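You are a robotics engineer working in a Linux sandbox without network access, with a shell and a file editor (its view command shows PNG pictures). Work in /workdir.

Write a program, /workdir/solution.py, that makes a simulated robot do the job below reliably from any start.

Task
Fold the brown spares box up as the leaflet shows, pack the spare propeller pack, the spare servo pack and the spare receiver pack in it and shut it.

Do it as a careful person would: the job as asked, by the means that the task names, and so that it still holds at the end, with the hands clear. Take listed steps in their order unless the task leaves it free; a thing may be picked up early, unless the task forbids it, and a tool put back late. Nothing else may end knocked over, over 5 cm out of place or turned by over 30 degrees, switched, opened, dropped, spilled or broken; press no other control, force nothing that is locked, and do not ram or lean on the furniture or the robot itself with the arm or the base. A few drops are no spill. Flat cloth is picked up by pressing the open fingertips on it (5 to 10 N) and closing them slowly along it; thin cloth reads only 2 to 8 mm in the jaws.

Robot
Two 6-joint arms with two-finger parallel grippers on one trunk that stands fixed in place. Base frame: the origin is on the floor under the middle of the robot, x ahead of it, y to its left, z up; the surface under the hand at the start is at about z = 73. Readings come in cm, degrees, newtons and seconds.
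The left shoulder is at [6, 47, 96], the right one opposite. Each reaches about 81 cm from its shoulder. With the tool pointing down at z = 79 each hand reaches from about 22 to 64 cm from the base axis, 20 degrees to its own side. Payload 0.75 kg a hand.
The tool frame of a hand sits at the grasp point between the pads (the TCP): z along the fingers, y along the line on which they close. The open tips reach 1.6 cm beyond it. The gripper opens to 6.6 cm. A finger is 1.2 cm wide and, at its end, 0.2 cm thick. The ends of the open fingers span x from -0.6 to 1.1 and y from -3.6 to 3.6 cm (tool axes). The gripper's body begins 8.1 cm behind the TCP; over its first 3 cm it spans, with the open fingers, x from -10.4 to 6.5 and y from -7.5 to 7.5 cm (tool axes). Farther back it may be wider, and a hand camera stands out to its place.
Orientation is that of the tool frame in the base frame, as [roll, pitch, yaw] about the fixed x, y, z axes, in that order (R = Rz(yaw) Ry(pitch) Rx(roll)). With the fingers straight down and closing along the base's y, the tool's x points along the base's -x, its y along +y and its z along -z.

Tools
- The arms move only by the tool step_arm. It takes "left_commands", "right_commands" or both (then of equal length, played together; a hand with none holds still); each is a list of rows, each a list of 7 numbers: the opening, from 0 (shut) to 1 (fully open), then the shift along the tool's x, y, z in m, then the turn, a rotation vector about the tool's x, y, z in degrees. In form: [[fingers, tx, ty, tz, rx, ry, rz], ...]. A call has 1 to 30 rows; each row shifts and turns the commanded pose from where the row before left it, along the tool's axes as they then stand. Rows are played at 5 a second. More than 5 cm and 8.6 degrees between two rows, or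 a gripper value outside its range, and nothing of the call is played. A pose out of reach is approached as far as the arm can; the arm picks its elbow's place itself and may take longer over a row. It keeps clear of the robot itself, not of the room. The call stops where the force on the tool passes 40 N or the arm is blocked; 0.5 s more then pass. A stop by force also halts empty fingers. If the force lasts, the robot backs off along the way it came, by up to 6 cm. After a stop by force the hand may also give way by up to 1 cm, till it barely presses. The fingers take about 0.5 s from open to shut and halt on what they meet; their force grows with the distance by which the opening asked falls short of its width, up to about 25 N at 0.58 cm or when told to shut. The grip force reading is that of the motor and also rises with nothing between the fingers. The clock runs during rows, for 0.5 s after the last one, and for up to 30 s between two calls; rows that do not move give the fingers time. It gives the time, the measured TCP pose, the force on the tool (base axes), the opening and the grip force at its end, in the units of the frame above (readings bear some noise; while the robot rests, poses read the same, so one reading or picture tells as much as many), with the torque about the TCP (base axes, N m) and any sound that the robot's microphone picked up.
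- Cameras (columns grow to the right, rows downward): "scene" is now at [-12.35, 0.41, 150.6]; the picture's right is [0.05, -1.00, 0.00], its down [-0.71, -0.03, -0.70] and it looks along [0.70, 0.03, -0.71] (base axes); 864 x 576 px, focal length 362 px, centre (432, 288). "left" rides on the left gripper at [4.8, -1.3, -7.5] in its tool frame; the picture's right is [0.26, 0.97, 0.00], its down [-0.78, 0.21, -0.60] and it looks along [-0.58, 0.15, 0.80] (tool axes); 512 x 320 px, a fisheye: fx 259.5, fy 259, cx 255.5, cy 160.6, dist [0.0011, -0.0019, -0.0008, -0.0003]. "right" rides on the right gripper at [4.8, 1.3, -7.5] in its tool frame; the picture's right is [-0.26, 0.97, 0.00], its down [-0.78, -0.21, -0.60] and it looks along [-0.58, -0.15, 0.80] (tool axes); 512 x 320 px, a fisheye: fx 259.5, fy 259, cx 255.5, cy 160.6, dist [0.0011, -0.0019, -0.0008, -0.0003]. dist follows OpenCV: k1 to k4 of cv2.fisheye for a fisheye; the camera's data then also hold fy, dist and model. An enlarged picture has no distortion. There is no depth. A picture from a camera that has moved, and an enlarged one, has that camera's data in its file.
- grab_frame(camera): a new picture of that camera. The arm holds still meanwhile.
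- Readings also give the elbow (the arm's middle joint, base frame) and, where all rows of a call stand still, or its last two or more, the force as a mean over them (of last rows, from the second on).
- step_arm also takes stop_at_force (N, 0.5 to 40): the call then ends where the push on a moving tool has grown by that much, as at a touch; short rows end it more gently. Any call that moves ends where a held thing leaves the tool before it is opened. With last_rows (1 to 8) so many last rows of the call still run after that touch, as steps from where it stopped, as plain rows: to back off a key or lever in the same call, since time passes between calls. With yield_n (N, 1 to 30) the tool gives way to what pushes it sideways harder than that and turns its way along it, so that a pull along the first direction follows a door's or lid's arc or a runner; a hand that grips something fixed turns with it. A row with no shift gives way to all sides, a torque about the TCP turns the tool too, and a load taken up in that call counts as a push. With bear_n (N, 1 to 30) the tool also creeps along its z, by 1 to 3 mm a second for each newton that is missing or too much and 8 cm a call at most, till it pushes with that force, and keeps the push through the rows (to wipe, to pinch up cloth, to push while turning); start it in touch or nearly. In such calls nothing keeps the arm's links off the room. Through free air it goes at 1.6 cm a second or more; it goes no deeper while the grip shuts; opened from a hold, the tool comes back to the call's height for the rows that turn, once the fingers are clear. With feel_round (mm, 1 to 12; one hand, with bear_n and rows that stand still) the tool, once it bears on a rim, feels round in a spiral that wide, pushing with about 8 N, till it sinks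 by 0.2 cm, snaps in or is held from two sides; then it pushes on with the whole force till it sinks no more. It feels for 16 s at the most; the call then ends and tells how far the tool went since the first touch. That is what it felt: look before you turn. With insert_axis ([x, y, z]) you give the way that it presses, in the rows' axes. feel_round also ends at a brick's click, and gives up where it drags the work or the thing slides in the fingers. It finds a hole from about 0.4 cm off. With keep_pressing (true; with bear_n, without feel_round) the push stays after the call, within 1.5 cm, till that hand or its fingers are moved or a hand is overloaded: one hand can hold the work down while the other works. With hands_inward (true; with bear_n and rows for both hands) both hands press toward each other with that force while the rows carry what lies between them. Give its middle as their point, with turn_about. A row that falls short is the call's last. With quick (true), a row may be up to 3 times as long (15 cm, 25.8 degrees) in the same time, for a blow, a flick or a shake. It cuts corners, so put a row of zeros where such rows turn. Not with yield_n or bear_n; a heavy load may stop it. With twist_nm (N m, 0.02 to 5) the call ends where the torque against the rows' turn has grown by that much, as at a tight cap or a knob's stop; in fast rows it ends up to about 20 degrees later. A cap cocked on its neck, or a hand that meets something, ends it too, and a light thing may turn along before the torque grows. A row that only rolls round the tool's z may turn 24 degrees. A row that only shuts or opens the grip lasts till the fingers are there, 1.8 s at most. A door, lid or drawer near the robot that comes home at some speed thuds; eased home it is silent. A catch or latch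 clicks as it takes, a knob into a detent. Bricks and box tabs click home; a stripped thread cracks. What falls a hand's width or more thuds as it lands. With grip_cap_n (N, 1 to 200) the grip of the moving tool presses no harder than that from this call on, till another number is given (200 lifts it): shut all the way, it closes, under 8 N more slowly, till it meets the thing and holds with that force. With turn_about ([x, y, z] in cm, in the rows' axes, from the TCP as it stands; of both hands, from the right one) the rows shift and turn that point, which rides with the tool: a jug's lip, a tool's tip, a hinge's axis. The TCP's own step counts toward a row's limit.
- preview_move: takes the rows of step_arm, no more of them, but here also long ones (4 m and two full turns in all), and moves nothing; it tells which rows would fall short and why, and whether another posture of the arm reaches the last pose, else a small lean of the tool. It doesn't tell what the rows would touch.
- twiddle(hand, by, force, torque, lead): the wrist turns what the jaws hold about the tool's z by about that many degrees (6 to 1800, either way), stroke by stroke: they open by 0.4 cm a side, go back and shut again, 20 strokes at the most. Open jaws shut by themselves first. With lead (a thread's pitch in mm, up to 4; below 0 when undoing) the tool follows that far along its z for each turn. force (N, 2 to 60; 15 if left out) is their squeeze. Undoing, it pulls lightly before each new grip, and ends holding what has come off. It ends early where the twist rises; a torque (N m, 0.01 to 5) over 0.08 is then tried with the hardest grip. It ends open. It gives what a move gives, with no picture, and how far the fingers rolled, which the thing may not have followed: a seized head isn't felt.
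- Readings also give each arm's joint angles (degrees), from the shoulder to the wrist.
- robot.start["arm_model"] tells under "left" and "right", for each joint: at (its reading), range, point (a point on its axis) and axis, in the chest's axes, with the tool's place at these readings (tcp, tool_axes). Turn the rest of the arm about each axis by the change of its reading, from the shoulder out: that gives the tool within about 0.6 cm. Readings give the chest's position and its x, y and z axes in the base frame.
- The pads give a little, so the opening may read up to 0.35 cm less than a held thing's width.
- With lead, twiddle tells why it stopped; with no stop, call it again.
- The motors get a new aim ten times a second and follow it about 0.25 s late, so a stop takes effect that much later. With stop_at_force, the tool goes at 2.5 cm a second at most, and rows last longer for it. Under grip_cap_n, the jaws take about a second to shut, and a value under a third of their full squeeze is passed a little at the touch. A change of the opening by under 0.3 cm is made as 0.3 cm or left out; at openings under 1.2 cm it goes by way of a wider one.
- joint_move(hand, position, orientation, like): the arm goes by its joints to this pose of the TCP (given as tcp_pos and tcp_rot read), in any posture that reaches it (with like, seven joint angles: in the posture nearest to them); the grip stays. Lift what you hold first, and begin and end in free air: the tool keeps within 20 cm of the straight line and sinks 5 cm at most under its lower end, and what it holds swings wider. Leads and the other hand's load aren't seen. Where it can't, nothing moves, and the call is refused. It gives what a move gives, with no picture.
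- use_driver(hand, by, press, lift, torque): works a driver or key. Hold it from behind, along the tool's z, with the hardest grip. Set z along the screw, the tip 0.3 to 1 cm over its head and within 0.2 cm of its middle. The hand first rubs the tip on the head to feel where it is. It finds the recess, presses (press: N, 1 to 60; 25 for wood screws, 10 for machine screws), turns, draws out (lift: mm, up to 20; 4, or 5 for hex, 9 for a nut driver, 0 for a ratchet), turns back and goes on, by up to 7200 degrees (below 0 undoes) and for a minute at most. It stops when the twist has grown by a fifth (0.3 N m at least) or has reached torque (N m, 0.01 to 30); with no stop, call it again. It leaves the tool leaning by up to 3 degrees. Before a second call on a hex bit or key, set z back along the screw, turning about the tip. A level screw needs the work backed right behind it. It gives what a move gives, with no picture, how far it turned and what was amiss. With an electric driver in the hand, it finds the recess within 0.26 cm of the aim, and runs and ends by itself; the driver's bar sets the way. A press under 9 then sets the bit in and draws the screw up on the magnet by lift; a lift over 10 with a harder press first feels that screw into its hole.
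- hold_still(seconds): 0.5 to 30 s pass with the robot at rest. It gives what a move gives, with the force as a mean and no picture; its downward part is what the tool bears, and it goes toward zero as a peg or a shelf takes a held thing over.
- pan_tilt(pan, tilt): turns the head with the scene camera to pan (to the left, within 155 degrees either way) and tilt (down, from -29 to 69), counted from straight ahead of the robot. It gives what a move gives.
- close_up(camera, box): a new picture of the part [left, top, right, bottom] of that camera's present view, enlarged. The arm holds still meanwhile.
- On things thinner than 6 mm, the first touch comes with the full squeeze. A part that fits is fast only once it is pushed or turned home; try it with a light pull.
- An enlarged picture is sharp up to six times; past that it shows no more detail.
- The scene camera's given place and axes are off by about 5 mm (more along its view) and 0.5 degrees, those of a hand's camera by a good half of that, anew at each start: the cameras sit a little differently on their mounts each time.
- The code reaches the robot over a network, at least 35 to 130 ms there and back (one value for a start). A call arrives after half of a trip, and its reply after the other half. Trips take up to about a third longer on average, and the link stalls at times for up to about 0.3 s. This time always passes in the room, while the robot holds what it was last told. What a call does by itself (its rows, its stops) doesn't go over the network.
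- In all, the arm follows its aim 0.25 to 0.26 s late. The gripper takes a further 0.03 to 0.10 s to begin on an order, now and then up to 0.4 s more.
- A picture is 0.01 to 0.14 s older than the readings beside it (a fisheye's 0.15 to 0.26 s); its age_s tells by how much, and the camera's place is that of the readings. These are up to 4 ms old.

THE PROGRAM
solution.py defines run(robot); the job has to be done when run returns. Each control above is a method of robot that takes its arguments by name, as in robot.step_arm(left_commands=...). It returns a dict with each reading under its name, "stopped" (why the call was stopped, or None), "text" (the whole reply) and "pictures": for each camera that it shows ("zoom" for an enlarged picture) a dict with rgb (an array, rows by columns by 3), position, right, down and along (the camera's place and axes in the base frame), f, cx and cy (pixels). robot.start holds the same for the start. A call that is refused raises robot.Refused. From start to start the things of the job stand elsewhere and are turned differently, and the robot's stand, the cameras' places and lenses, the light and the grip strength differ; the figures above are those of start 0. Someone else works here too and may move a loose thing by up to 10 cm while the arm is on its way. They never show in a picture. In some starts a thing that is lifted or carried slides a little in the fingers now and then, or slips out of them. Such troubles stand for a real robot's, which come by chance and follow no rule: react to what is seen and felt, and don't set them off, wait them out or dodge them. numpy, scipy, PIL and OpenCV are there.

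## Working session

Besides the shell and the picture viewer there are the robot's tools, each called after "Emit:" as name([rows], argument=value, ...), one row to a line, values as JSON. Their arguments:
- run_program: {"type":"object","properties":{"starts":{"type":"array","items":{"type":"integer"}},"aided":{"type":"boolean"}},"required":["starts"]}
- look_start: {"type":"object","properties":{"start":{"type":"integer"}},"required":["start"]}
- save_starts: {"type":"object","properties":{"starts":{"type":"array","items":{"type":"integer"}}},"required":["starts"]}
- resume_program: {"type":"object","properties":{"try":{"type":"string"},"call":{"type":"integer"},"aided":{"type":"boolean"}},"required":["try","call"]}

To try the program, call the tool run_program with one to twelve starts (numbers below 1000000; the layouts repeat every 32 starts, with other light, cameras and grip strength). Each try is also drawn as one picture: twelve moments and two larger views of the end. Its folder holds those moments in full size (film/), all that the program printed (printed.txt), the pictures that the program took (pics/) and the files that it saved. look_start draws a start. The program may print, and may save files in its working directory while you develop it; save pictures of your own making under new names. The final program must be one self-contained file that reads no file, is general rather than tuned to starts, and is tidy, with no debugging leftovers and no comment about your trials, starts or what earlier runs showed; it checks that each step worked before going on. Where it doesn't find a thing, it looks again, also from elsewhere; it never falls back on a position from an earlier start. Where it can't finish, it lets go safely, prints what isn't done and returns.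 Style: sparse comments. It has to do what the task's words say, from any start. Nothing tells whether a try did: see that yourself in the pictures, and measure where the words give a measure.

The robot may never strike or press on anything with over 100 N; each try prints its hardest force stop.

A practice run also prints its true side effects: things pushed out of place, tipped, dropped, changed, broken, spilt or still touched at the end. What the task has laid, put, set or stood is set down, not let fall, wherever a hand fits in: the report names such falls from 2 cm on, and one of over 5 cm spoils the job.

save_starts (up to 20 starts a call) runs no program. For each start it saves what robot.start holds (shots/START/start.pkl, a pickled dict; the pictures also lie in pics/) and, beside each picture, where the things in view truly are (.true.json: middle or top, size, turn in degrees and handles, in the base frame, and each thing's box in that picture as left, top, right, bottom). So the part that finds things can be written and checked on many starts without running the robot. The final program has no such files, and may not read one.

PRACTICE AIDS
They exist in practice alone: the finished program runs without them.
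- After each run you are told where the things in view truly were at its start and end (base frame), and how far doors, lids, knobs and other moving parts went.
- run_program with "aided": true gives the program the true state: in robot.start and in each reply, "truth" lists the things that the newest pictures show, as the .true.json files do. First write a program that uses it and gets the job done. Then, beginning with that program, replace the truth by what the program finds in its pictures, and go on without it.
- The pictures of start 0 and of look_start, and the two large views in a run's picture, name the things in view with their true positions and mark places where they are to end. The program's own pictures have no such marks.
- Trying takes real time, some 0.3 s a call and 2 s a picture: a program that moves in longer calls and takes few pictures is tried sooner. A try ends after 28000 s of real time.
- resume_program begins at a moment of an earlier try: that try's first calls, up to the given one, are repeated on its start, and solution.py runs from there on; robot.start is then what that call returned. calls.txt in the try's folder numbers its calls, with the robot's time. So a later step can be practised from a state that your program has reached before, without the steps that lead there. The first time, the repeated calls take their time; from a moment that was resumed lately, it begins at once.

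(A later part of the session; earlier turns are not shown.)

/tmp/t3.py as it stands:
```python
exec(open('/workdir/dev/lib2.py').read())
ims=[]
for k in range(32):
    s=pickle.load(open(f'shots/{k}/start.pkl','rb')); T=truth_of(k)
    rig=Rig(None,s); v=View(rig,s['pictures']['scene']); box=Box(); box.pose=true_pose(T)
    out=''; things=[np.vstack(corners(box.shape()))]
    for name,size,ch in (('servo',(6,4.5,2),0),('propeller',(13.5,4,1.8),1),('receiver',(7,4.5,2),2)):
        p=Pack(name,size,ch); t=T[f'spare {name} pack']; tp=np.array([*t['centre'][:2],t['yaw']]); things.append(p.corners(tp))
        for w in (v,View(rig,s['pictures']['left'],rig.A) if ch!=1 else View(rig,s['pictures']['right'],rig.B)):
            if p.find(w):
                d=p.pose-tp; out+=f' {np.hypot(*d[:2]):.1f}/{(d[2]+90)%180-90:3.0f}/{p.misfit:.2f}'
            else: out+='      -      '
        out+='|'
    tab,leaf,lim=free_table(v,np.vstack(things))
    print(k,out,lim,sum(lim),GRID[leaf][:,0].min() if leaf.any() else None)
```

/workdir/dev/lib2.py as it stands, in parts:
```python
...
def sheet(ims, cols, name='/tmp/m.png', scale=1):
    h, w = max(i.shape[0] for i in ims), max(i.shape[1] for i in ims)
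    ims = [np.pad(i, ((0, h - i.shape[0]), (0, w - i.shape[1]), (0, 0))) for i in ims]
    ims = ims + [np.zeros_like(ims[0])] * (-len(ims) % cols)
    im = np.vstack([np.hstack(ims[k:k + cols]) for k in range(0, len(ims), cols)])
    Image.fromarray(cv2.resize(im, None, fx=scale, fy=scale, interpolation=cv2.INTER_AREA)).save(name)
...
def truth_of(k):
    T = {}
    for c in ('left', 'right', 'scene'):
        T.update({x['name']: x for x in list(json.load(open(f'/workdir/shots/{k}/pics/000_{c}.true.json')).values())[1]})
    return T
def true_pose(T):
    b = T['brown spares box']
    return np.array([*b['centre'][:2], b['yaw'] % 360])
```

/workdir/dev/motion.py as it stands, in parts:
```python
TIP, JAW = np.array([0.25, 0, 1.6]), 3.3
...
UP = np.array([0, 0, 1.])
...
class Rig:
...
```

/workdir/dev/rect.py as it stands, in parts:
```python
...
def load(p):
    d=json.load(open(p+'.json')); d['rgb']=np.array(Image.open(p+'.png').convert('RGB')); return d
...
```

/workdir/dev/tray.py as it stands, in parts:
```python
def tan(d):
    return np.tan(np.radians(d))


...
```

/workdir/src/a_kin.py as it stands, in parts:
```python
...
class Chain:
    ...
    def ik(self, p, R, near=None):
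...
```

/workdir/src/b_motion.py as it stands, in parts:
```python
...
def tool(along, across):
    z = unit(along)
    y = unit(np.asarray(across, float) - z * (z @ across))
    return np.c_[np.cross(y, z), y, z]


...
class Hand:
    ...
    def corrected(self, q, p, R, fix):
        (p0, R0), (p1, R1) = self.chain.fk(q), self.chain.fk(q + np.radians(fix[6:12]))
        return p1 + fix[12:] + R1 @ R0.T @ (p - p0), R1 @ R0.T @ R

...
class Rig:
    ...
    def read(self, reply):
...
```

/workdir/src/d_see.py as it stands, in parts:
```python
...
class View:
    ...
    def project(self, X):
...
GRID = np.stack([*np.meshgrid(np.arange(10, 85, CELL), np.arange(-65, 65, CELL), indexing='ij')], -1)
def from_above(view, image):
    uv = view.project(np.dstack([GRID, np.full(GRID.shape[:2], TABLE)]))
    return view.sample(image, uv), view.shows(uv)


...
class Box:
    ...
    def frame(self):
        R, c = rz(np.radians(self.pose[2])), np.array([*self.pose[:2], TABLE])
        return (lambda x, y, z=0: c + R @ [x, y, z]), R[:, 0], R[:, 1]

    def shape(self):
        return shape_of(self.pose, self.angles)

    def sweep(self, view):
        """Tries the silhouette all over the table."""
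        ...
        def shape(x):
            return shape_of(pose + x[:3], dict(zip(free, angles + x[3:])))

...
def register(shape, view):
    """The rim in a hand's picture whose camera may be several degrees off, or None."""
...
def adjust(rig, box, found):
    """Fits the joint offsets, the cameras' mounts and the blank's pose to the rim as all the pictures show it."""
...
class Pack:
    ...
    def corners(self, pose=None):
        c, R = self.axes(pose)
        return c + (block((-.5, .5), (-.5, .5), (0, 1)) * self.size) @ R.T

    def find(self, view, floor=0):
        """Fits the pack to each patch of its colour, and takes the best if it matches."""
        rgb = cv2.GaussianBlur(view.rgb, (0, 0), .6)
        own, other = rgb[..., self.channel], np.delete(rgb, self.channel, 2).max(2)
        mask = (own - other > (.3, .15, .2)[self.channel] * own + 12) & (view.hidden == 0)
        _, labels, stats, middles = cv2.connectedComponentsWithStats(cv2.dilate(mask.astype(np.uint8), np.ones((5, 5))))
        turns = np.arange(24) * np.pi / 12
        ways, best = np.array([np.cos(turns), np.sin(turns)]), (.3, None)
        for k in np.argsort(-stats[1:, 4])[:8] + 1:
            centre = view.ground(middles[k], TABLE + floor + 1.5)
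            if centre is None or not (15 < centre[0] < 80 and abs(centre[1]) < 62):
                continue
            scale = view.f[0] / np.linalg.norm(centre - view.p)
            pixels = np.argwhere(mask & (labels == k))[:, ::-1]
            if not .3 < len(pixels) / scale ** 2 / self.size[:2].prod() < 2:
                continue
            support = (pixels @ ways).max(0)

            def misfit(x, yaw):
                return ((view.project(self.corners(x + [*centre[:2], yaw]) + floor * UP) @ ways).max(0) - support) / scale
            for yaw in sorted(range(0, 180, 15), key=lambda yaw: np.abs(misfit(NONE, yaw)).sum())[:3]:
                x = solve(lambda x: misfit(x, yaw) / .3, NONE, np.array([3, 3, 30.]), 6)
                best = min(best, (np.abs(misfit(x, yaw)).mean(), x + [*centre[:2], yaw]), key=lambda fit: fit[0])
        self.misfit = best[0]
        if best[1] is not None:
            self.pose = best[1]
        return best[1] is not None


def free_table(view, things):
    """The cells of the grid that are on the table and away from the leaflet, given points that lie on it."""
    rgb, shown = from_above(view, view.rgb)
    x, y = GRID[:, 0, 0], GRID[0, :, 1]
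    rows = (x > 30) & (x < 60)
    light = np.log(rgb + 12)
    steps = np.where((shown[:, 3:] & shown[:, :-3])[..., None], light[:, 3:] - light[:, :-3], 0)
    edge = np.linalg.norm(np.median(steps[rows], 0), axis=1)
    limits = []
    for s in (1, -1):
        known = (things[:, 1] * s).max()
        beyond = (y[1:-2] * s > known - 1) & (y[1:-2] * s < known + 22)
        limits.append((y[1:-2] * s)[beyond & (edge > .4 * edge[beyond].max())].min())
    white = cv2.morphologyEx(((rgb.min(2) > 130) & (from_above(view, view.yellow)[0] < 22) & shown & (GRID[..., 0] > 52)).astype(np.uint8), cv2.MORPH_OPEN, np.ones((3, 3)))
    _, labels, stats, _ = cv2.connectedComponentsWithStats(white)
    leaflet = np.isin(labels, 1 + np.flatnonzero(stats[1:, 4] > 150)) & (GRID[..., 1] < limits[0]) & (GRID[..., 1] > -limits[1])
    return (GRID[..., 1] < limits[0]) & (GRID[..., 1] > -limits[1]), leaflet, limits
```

```bash
cd /workdir; cat > /tmp/t4.py <<'E'
exec(open('/workdir/dev/lib2.py').read())
ims=[]
for k in (2,4,7,8,21,17):
    s=pickle.load(open(f'shots/{k}/start.pkl','rb')); T=truth_of(k)
    rig=Rig(None,s)
    for name,ch,cam in (('receiver',2,'scene'),('receiver',2,'left'),('servo',0,'scene'),('servo',0,'left'),('propeller',1,'scene')):
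        v=View(rig,s['pictures'][cam],rig.A if cam=='left' else None)
        u=np.clip(v.project(np.array(T[f'spare {name} pack']['centre'])).astype(int),32,v.size-33)
        rgb = cv2.GaussianBlur(v.rgb, (0, 0), .6)
        own, other = rgb[..., ch], np.delete(rgb, ch, 2).max(2)
        mask = (own - other > (.3, .15, .2)[ch] * own + 12) & (v.hidden == 0)
        m=v.rgb.copy(); m[mask]=(255,255,0); m[v.hidden>0]*=.3
        for a in (v.rgb,m): ims.append(cv2.resize(a[u[1]-32:u[1]+32,u[0]-32:u[0]+32].astype(np.uint8),None,fx=2.5,fy=2.5))
sheet(ims,10)
E
python3 /tmp/t4.py
```

```text
(no output)
```

View /tmp/m.png

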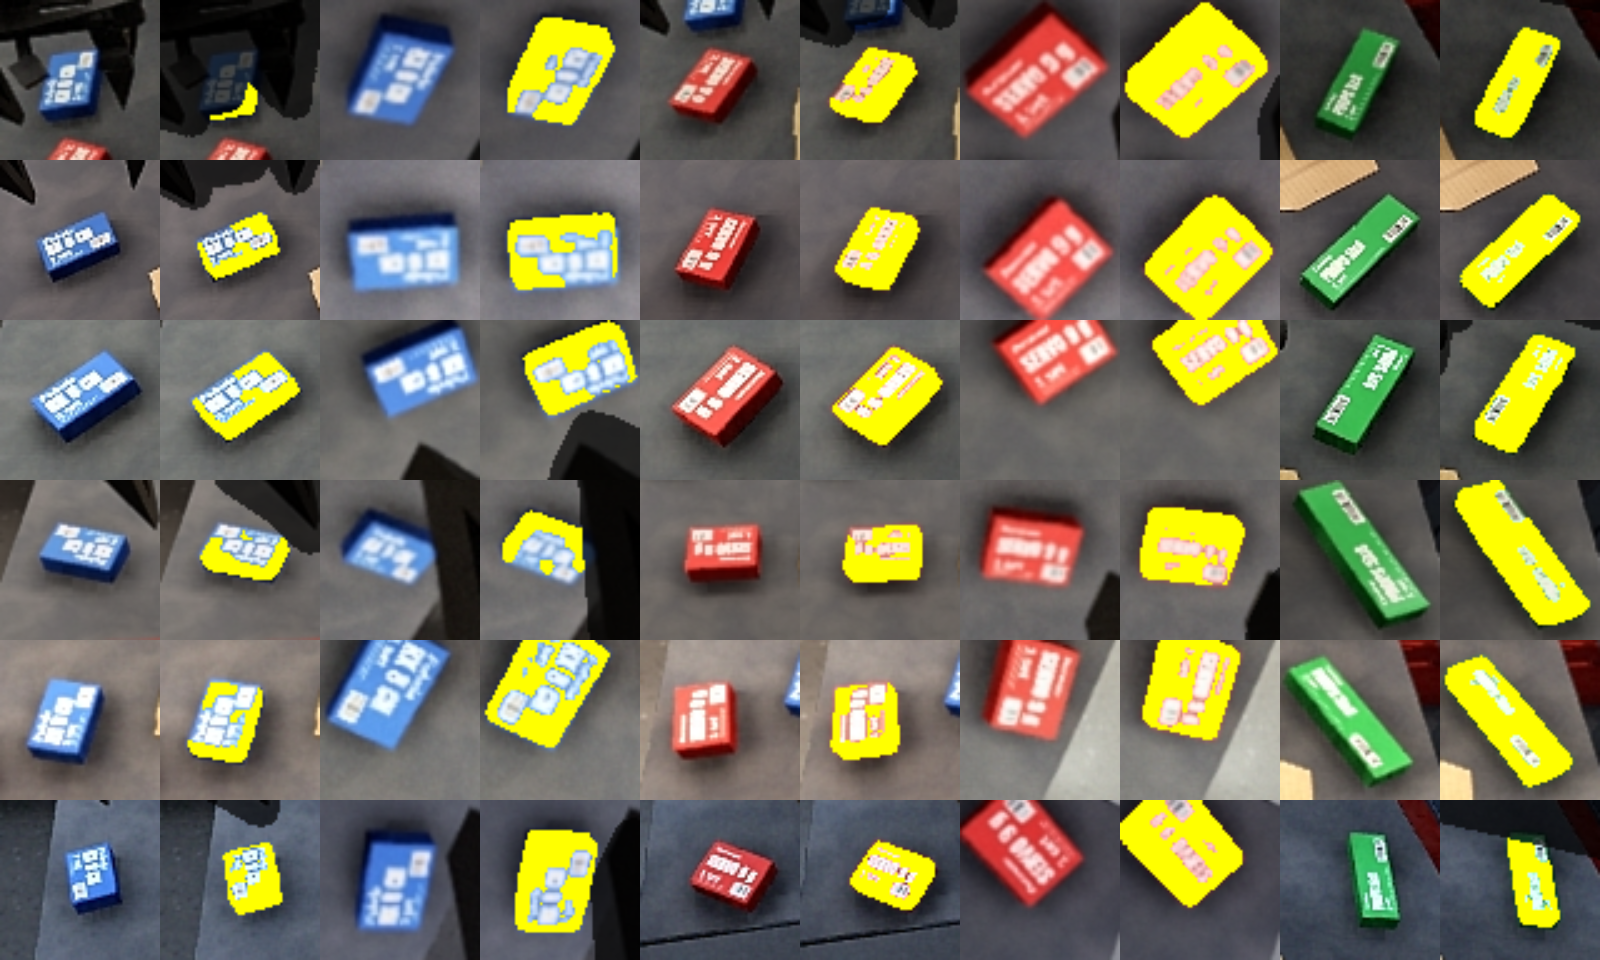

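```bash
cd /workdir
cat > /tmp/t5.py <<'E'
exec(open('/workdir/dev/lib2.py').read())
run='057_start1'
data=pickle.load(open(f'runs/{run}/cal.pkl','rb'))
tp=true_pose({x['name']:x for x in data[0]['truth']})
rig=Rig(None,data[-1]['reply']); rig.B.at=rig.B.at+[0,-50,0]
v=View(rig,data[0]['pic']); box=Box(); box.sweep(v); box.fit([v],(1.5,.8,.4,.25))
found=list(box.found)
for d in data[1:]:
    rig.read(d['reply']); h=rig.hands[d['kind']=='right']
    e=register(box.shape(),View(rig,d['pic'],h))
    if e: found.append(e)
adjust(rig,box,found); A,B=rig.hands; print(box.pose-tp,A.fix,B.fix)
def err(label,h,c,loc,R):
    box.pose=np.array([*c,180.]); P,ex,ey=box.frame(); tip=P(*loc); q=h.chain.ik(tip-R@TIP,R)
    p,S=h.corrected(q,tip,R,h.fix); G=np.c_[ex,ey,UP]
    print(label,(p-tip)@G,'rot',np.degrees(Rot.from_matrix(S@R.T).as_rotvec())@G)
ex,ey=np.array([-1.,0,0]),np.array([0,-1.,0])
for s,c in ((1,(43.5,6)),(-1,(37,2))):
    err('side',A,c,(s*10,-4.5,0),tool(-ex*s*tan(12)+ey*tan(12 if s>0 else 20)-UP,ex-s*ey*tan(13)))
    err('ear',A,(39,5),(s*8.65,-12,3),tool(-UP,ex))
err('pin',B,(39,5),(0,3,0),tool(-ey*.9-UP,ex))
for lean,y,z in ((35,-17,0),(12,-17,0),(0,-10,7),(42,-14,7),(28,-9,6),(17,-8.5,5),(0,-8,2),(48,-10,9)):
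    err(f'front {lean}',A,(39,5),(0,y,z),tool(ey*tan(lean)-UP,-ey))
for lean,y,z in ((35,33,1),(30,22,19),(70,10,10),(18,5,7),(40,9.5,4),(1,10,3)):
    err(f'back {lean}',B,(37,3),(0,y,z),tool(-ey*tan(lean)-UP,-ey))
E
python3 /tmp/t5.py
```

```text
[-0.12 -0.04 -0.32] [-0.    0.15 -0.15 -0.21 -0.01 -0.   -1.13  0.24 -0.2   3.26  0.54  0.2   0.12 -0.16 -0.08] [ 0.16 -0.27 -0.09  0.05  0.16  0.12  0.33 -0.27 -0.02 -0.83  0.98  2.56  0.04  0.08 -0.19]
side [ 0.29  0.36 -0.21] rot [-1.67  1.34 -3.89]
ear [-0.08  0.03 -0.17] rot [-1.8   1.31 -3.77]
side [ 0.4  -0.05 -0.63] rot [-2.56  1.33 -2.93]
ear [-0.03  0.03 -0.19] rot [-2.61  1.18 -2.99]
pin [ 0.56 -0.3   0.04] rot [ 0.03 -1.81 -0.34]
front 35 [ 0.93  0.46 -0.41] rot [-1.05  0.27 -4.42]
front 12 [ 0.32  0.15 -0.32] rot [-1.83  0.54 -4.03]
front 0 [-0.13 -0.02 -0.17] rot [-2.36  1.49 -3.11]
front 42 [ 0.99  0.38 -0.54] rot [-1.46  0.49 -4.22]
front 28 [ 0.64  0.19 -0.51] rot [-1.9   0.88 -3.89]
front 17 [ 0.33  0.07 -0.41] rot [-2.13  1.11 -3.63]
front 0 [-0.06  0.02 -0.18] rot [-2.2   1.46 -3.32]
front 48 [ 1.1   0.41 -0.59] rot [-1.48  0.69 -4.17]
back 35 [ 0.32 -0.41  0.07] rot [-0.46 -1.65 -0.64]
back 30 [ 0.42 -0.02 -0.13] rot [ 0.68 -1.5  -1.01]
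back 70 [ 0.54 -0.36  0.23] rot [-0.64 -2.12  0.65]
back 18 [ 0.29  0.06 -0.05] rot [ 0.89 -0.73 -1.47]
back 40 [ 0.52 -0.32  0.05] rot [-0.13 -1.79 -0.39]
back 1 [0.15 0.1  0.05] rot [ 0.97  0.1  -1.78]
```

```bash
cd /workdir; python3 - <<'E'
p='src/d_see.py'; s=open(p).read()
s=s[:s.index('def free_table')]
s=s.replace("""        own, other = rgb[..., self.channel], np.delete(rgb, self.channel, 2).max(2)
        mask = (own - other > (.3, .15, .2)[self.channel] * own + 12) & (view.hidden == 0)
""","""        r, g, b = rgb.transpose(2, 0, 1)
        excess = (.7 * r - np.maximum(g, b), .85 * g - np.maximum(r, b), .75 * b - np.maximum(r, .75 * g))[self.channel]
        mask = (excess > 12) & (view.hidden == 0)
""")
s=s.replace("""                return ((view.project(self.corners(x + [*centre[:2], yaw]) + floor * UP) @ ways).max(0) - support) / scale
""","""                gaps = ((view.project(self.corners(x + [*centre[:2], yaw]) + floor * UP) @ ways).max(0) - support) / scale
                return gaps - np.clip(gaps.mean(), -.25, .15)
""").replace("(.3, None)","(.25, None)")
s+='''class Table:
    """Where the top ends and where the leaflet stands."""

    def __init__(self, view, spots):
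        rgb, shown = from_above(view, view.rgb)
        card = from_above(view, view.yellow)[0] > 22
        light, plain = np.log(rgb + 12), shown & (cv2.dilate(card.astype(np.uint8), np.ones((7, 7))) == 0)
        x, y = GRID[:, 0, 0], GRID[0, :, 1]

        def first_step(light, plain, places, known):
            steps = np.ma.array(light[3:] - light[:-3], mask=~(plain[3:] & plain[:-3])[..., None].repeat(3, 2))
            edge = np.linalg.norm(np.ma.median(steps, 1).filled(0), axis=1)
            beyond = (places[1:-2] > known) & (places[1:-2] < known + 25) & (edge > .04)
            return places[1:-2][beyond & (edge > .4 * edge[beyond].max())].min() if beyond.any() else known + 2
        rows = (x > 30) & (x < 60)
        self.left, self.right = (s * first_step(light[rows].swapaxes(0, 1), plain[rows].T, s * y, (s * spots[:, 1]).max() + 1) for s in (1, -1))
        across = (y < self.left) & (y > self.right)
        self.near = -first_step(light[:, across], plain[:, across], -x, 1 - spots[:, 0].min())
        self.top = (x > self.near)[:, None] & across
        grey = rgb.mean(2)
        white = (grey > .6 * np.median(grey[card]) + .4 * np.median(grey[rows][:, across])) & ~card & shown & self.top & (x > 52)[:, None]
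        _, labels, stats, _ = cv2.connectedComponentsWithStats(cv2.morphologyEx(white.astype(np.uint8), cv2.MORPH_OPEN, np.ones((3, 3))))
        self.leaflet = np.isin(labels, 1 + np.flatnonzero(stats[1:, 4] > 120))
'''
open(p,'w').write(s)
p='/tmp/t3.py'; s=open(p).read()
s=s.replace("things=[np.vstack(corners(box.shape()))]","things=[box.pose]").replace("things.append(p.corners(tp))","things.append(tp)")
s=s[:s.index('    tab,leaf')]+"    tb=Table(v,np.array(things)); print(k,out,tb.left,tb.left-tb.right,tb.near,GRID[tb.leaflet][:,0].min() if tb.leaflet.any() else None)\n"
s=s.replace("out+=f' {np.hypot(*d[:2]):.1f}/{(d[2]+90)%180-90:3.0f}/{p.misfit:.2f}'","out+=f' {(d[2]+90)%180-90:.0f}/{p.misfit*100:.0f}'").replace("'      -      '","' -'")
open(p,'w').write(s)
E
python3 /tmp/t3.py
```

```text
0  2/12 3/7| 1/15 5/19| - 5/14| 46.0 88.5 28.0 65.0
1  1/15 -| -1/11 -| 4/13 -0/8| 45.5 89.0 23.5 71.5
2  2/8 1/7| 0/13 -| - 0/11| 42.0 89.0 23.0 None
3  -2/4 1/9| -1/8 0/7| - -7/21| 36.0 89.5 27.5 68.0
4  2/6 1/7| -1/10 -| -1/25 -0/9| 36.5 88.5 22.5 61.0
5  -2/6 1/4| 0/12 -| 0/10 -| 46.5 89.5 28.5 67.5
6  -0/12 1/9| 1/8 -| -1/7 -1/5| 36.0 89.5 28.5 66.5
7  1/9 2/24| 0/9 -| 1/10 -0/14| 46.0 89.5 24.0 64.5
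8  -1/13 3/9| 0/11 -| -2/22 -| 41.0 88.5 29.0 66.5
9  -4/10 1/6| -0/11 -3/10| 0/8 0/8| 46.5 89.0 24.0 67.0
10  4/11 -| -0/11 -| 6/10 -| 45.5 89.5 23.0 68.0
11  -3/9 -| -0/11 -| 2/9 2/7| 51.0 89.0 28.0 66.5
12  3/10 -2/19| -1/15 3/7| 4/16 -4/8| 46.5 88.5 24.0 66.0
13  -2/14 1/11| 0/11 -3/20| 3/14 -2/7| 42.5 90.0 28.0 67.0
14  3/20 3/6| 0/16 -| -1/13 4/7| 51.5 89.0 27.0 65.5
15  -2/14 -2/8| - -| 3/18 2/19| 51.0 87.5 23.0 63.0
16  -3/18 1/8| - -| 1/14 2/7| 51.5 89.0 28.5 66.5
17  0/12 1/16| - -| -2/6 0/6| 30.0 89.0 23.5 63.0
18  -1/8 -3/4| -1/15 -| - -5/6| 42.0 89.0 23.0 64.5
19  2/16 -| -0/12 -| -0/13 1/5| 37.0 89.5 24.0 62.5
20  2/8 -3/10| 0/16 -| - -3/6| 36.5 89.5 29.5 67.5
21  -3/7 1/7| -0/9 -| 0/12 -1/7| 38.0 89.5 23.5 63.0
22  1/7 3/15| -1/7 -2/10| - 6/17| 41.5 90.0 28.0 70.0
23  -3/14 -| -0/9 2/13| -2/12 -| 42.5 88.5 23.0 62.0
24  - -| -1/15 -| 1/9 5/21| 32.0 88.0 28.0 65.0
25  3/13 0/8| 1/8 -| 1/7 -1/4| 35.5 90.0 28.5 69.0
26  -1/6 -| 0/9 1/13| 1/11 -| 41.0 89.5 23.5 63.0
27  2/11 -0/5| - -| 0/9 1/7| 47.0 89.0 28.5 68.0
28  1/6 1/11| 0/6 -1/22| 1/7 -| 36.0 89.0 24.0 64.0
29  -2/10 -| -1/13 3/17| - -1/8| 40.5 87.5 23.5 62.0
30  1/7 -| 0/13 -| -0/5 2/8| 42.0 89.0 23.5 63.5
31  - -| - -| - -4/9| 41.0 89.0 23.5 66.0
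```

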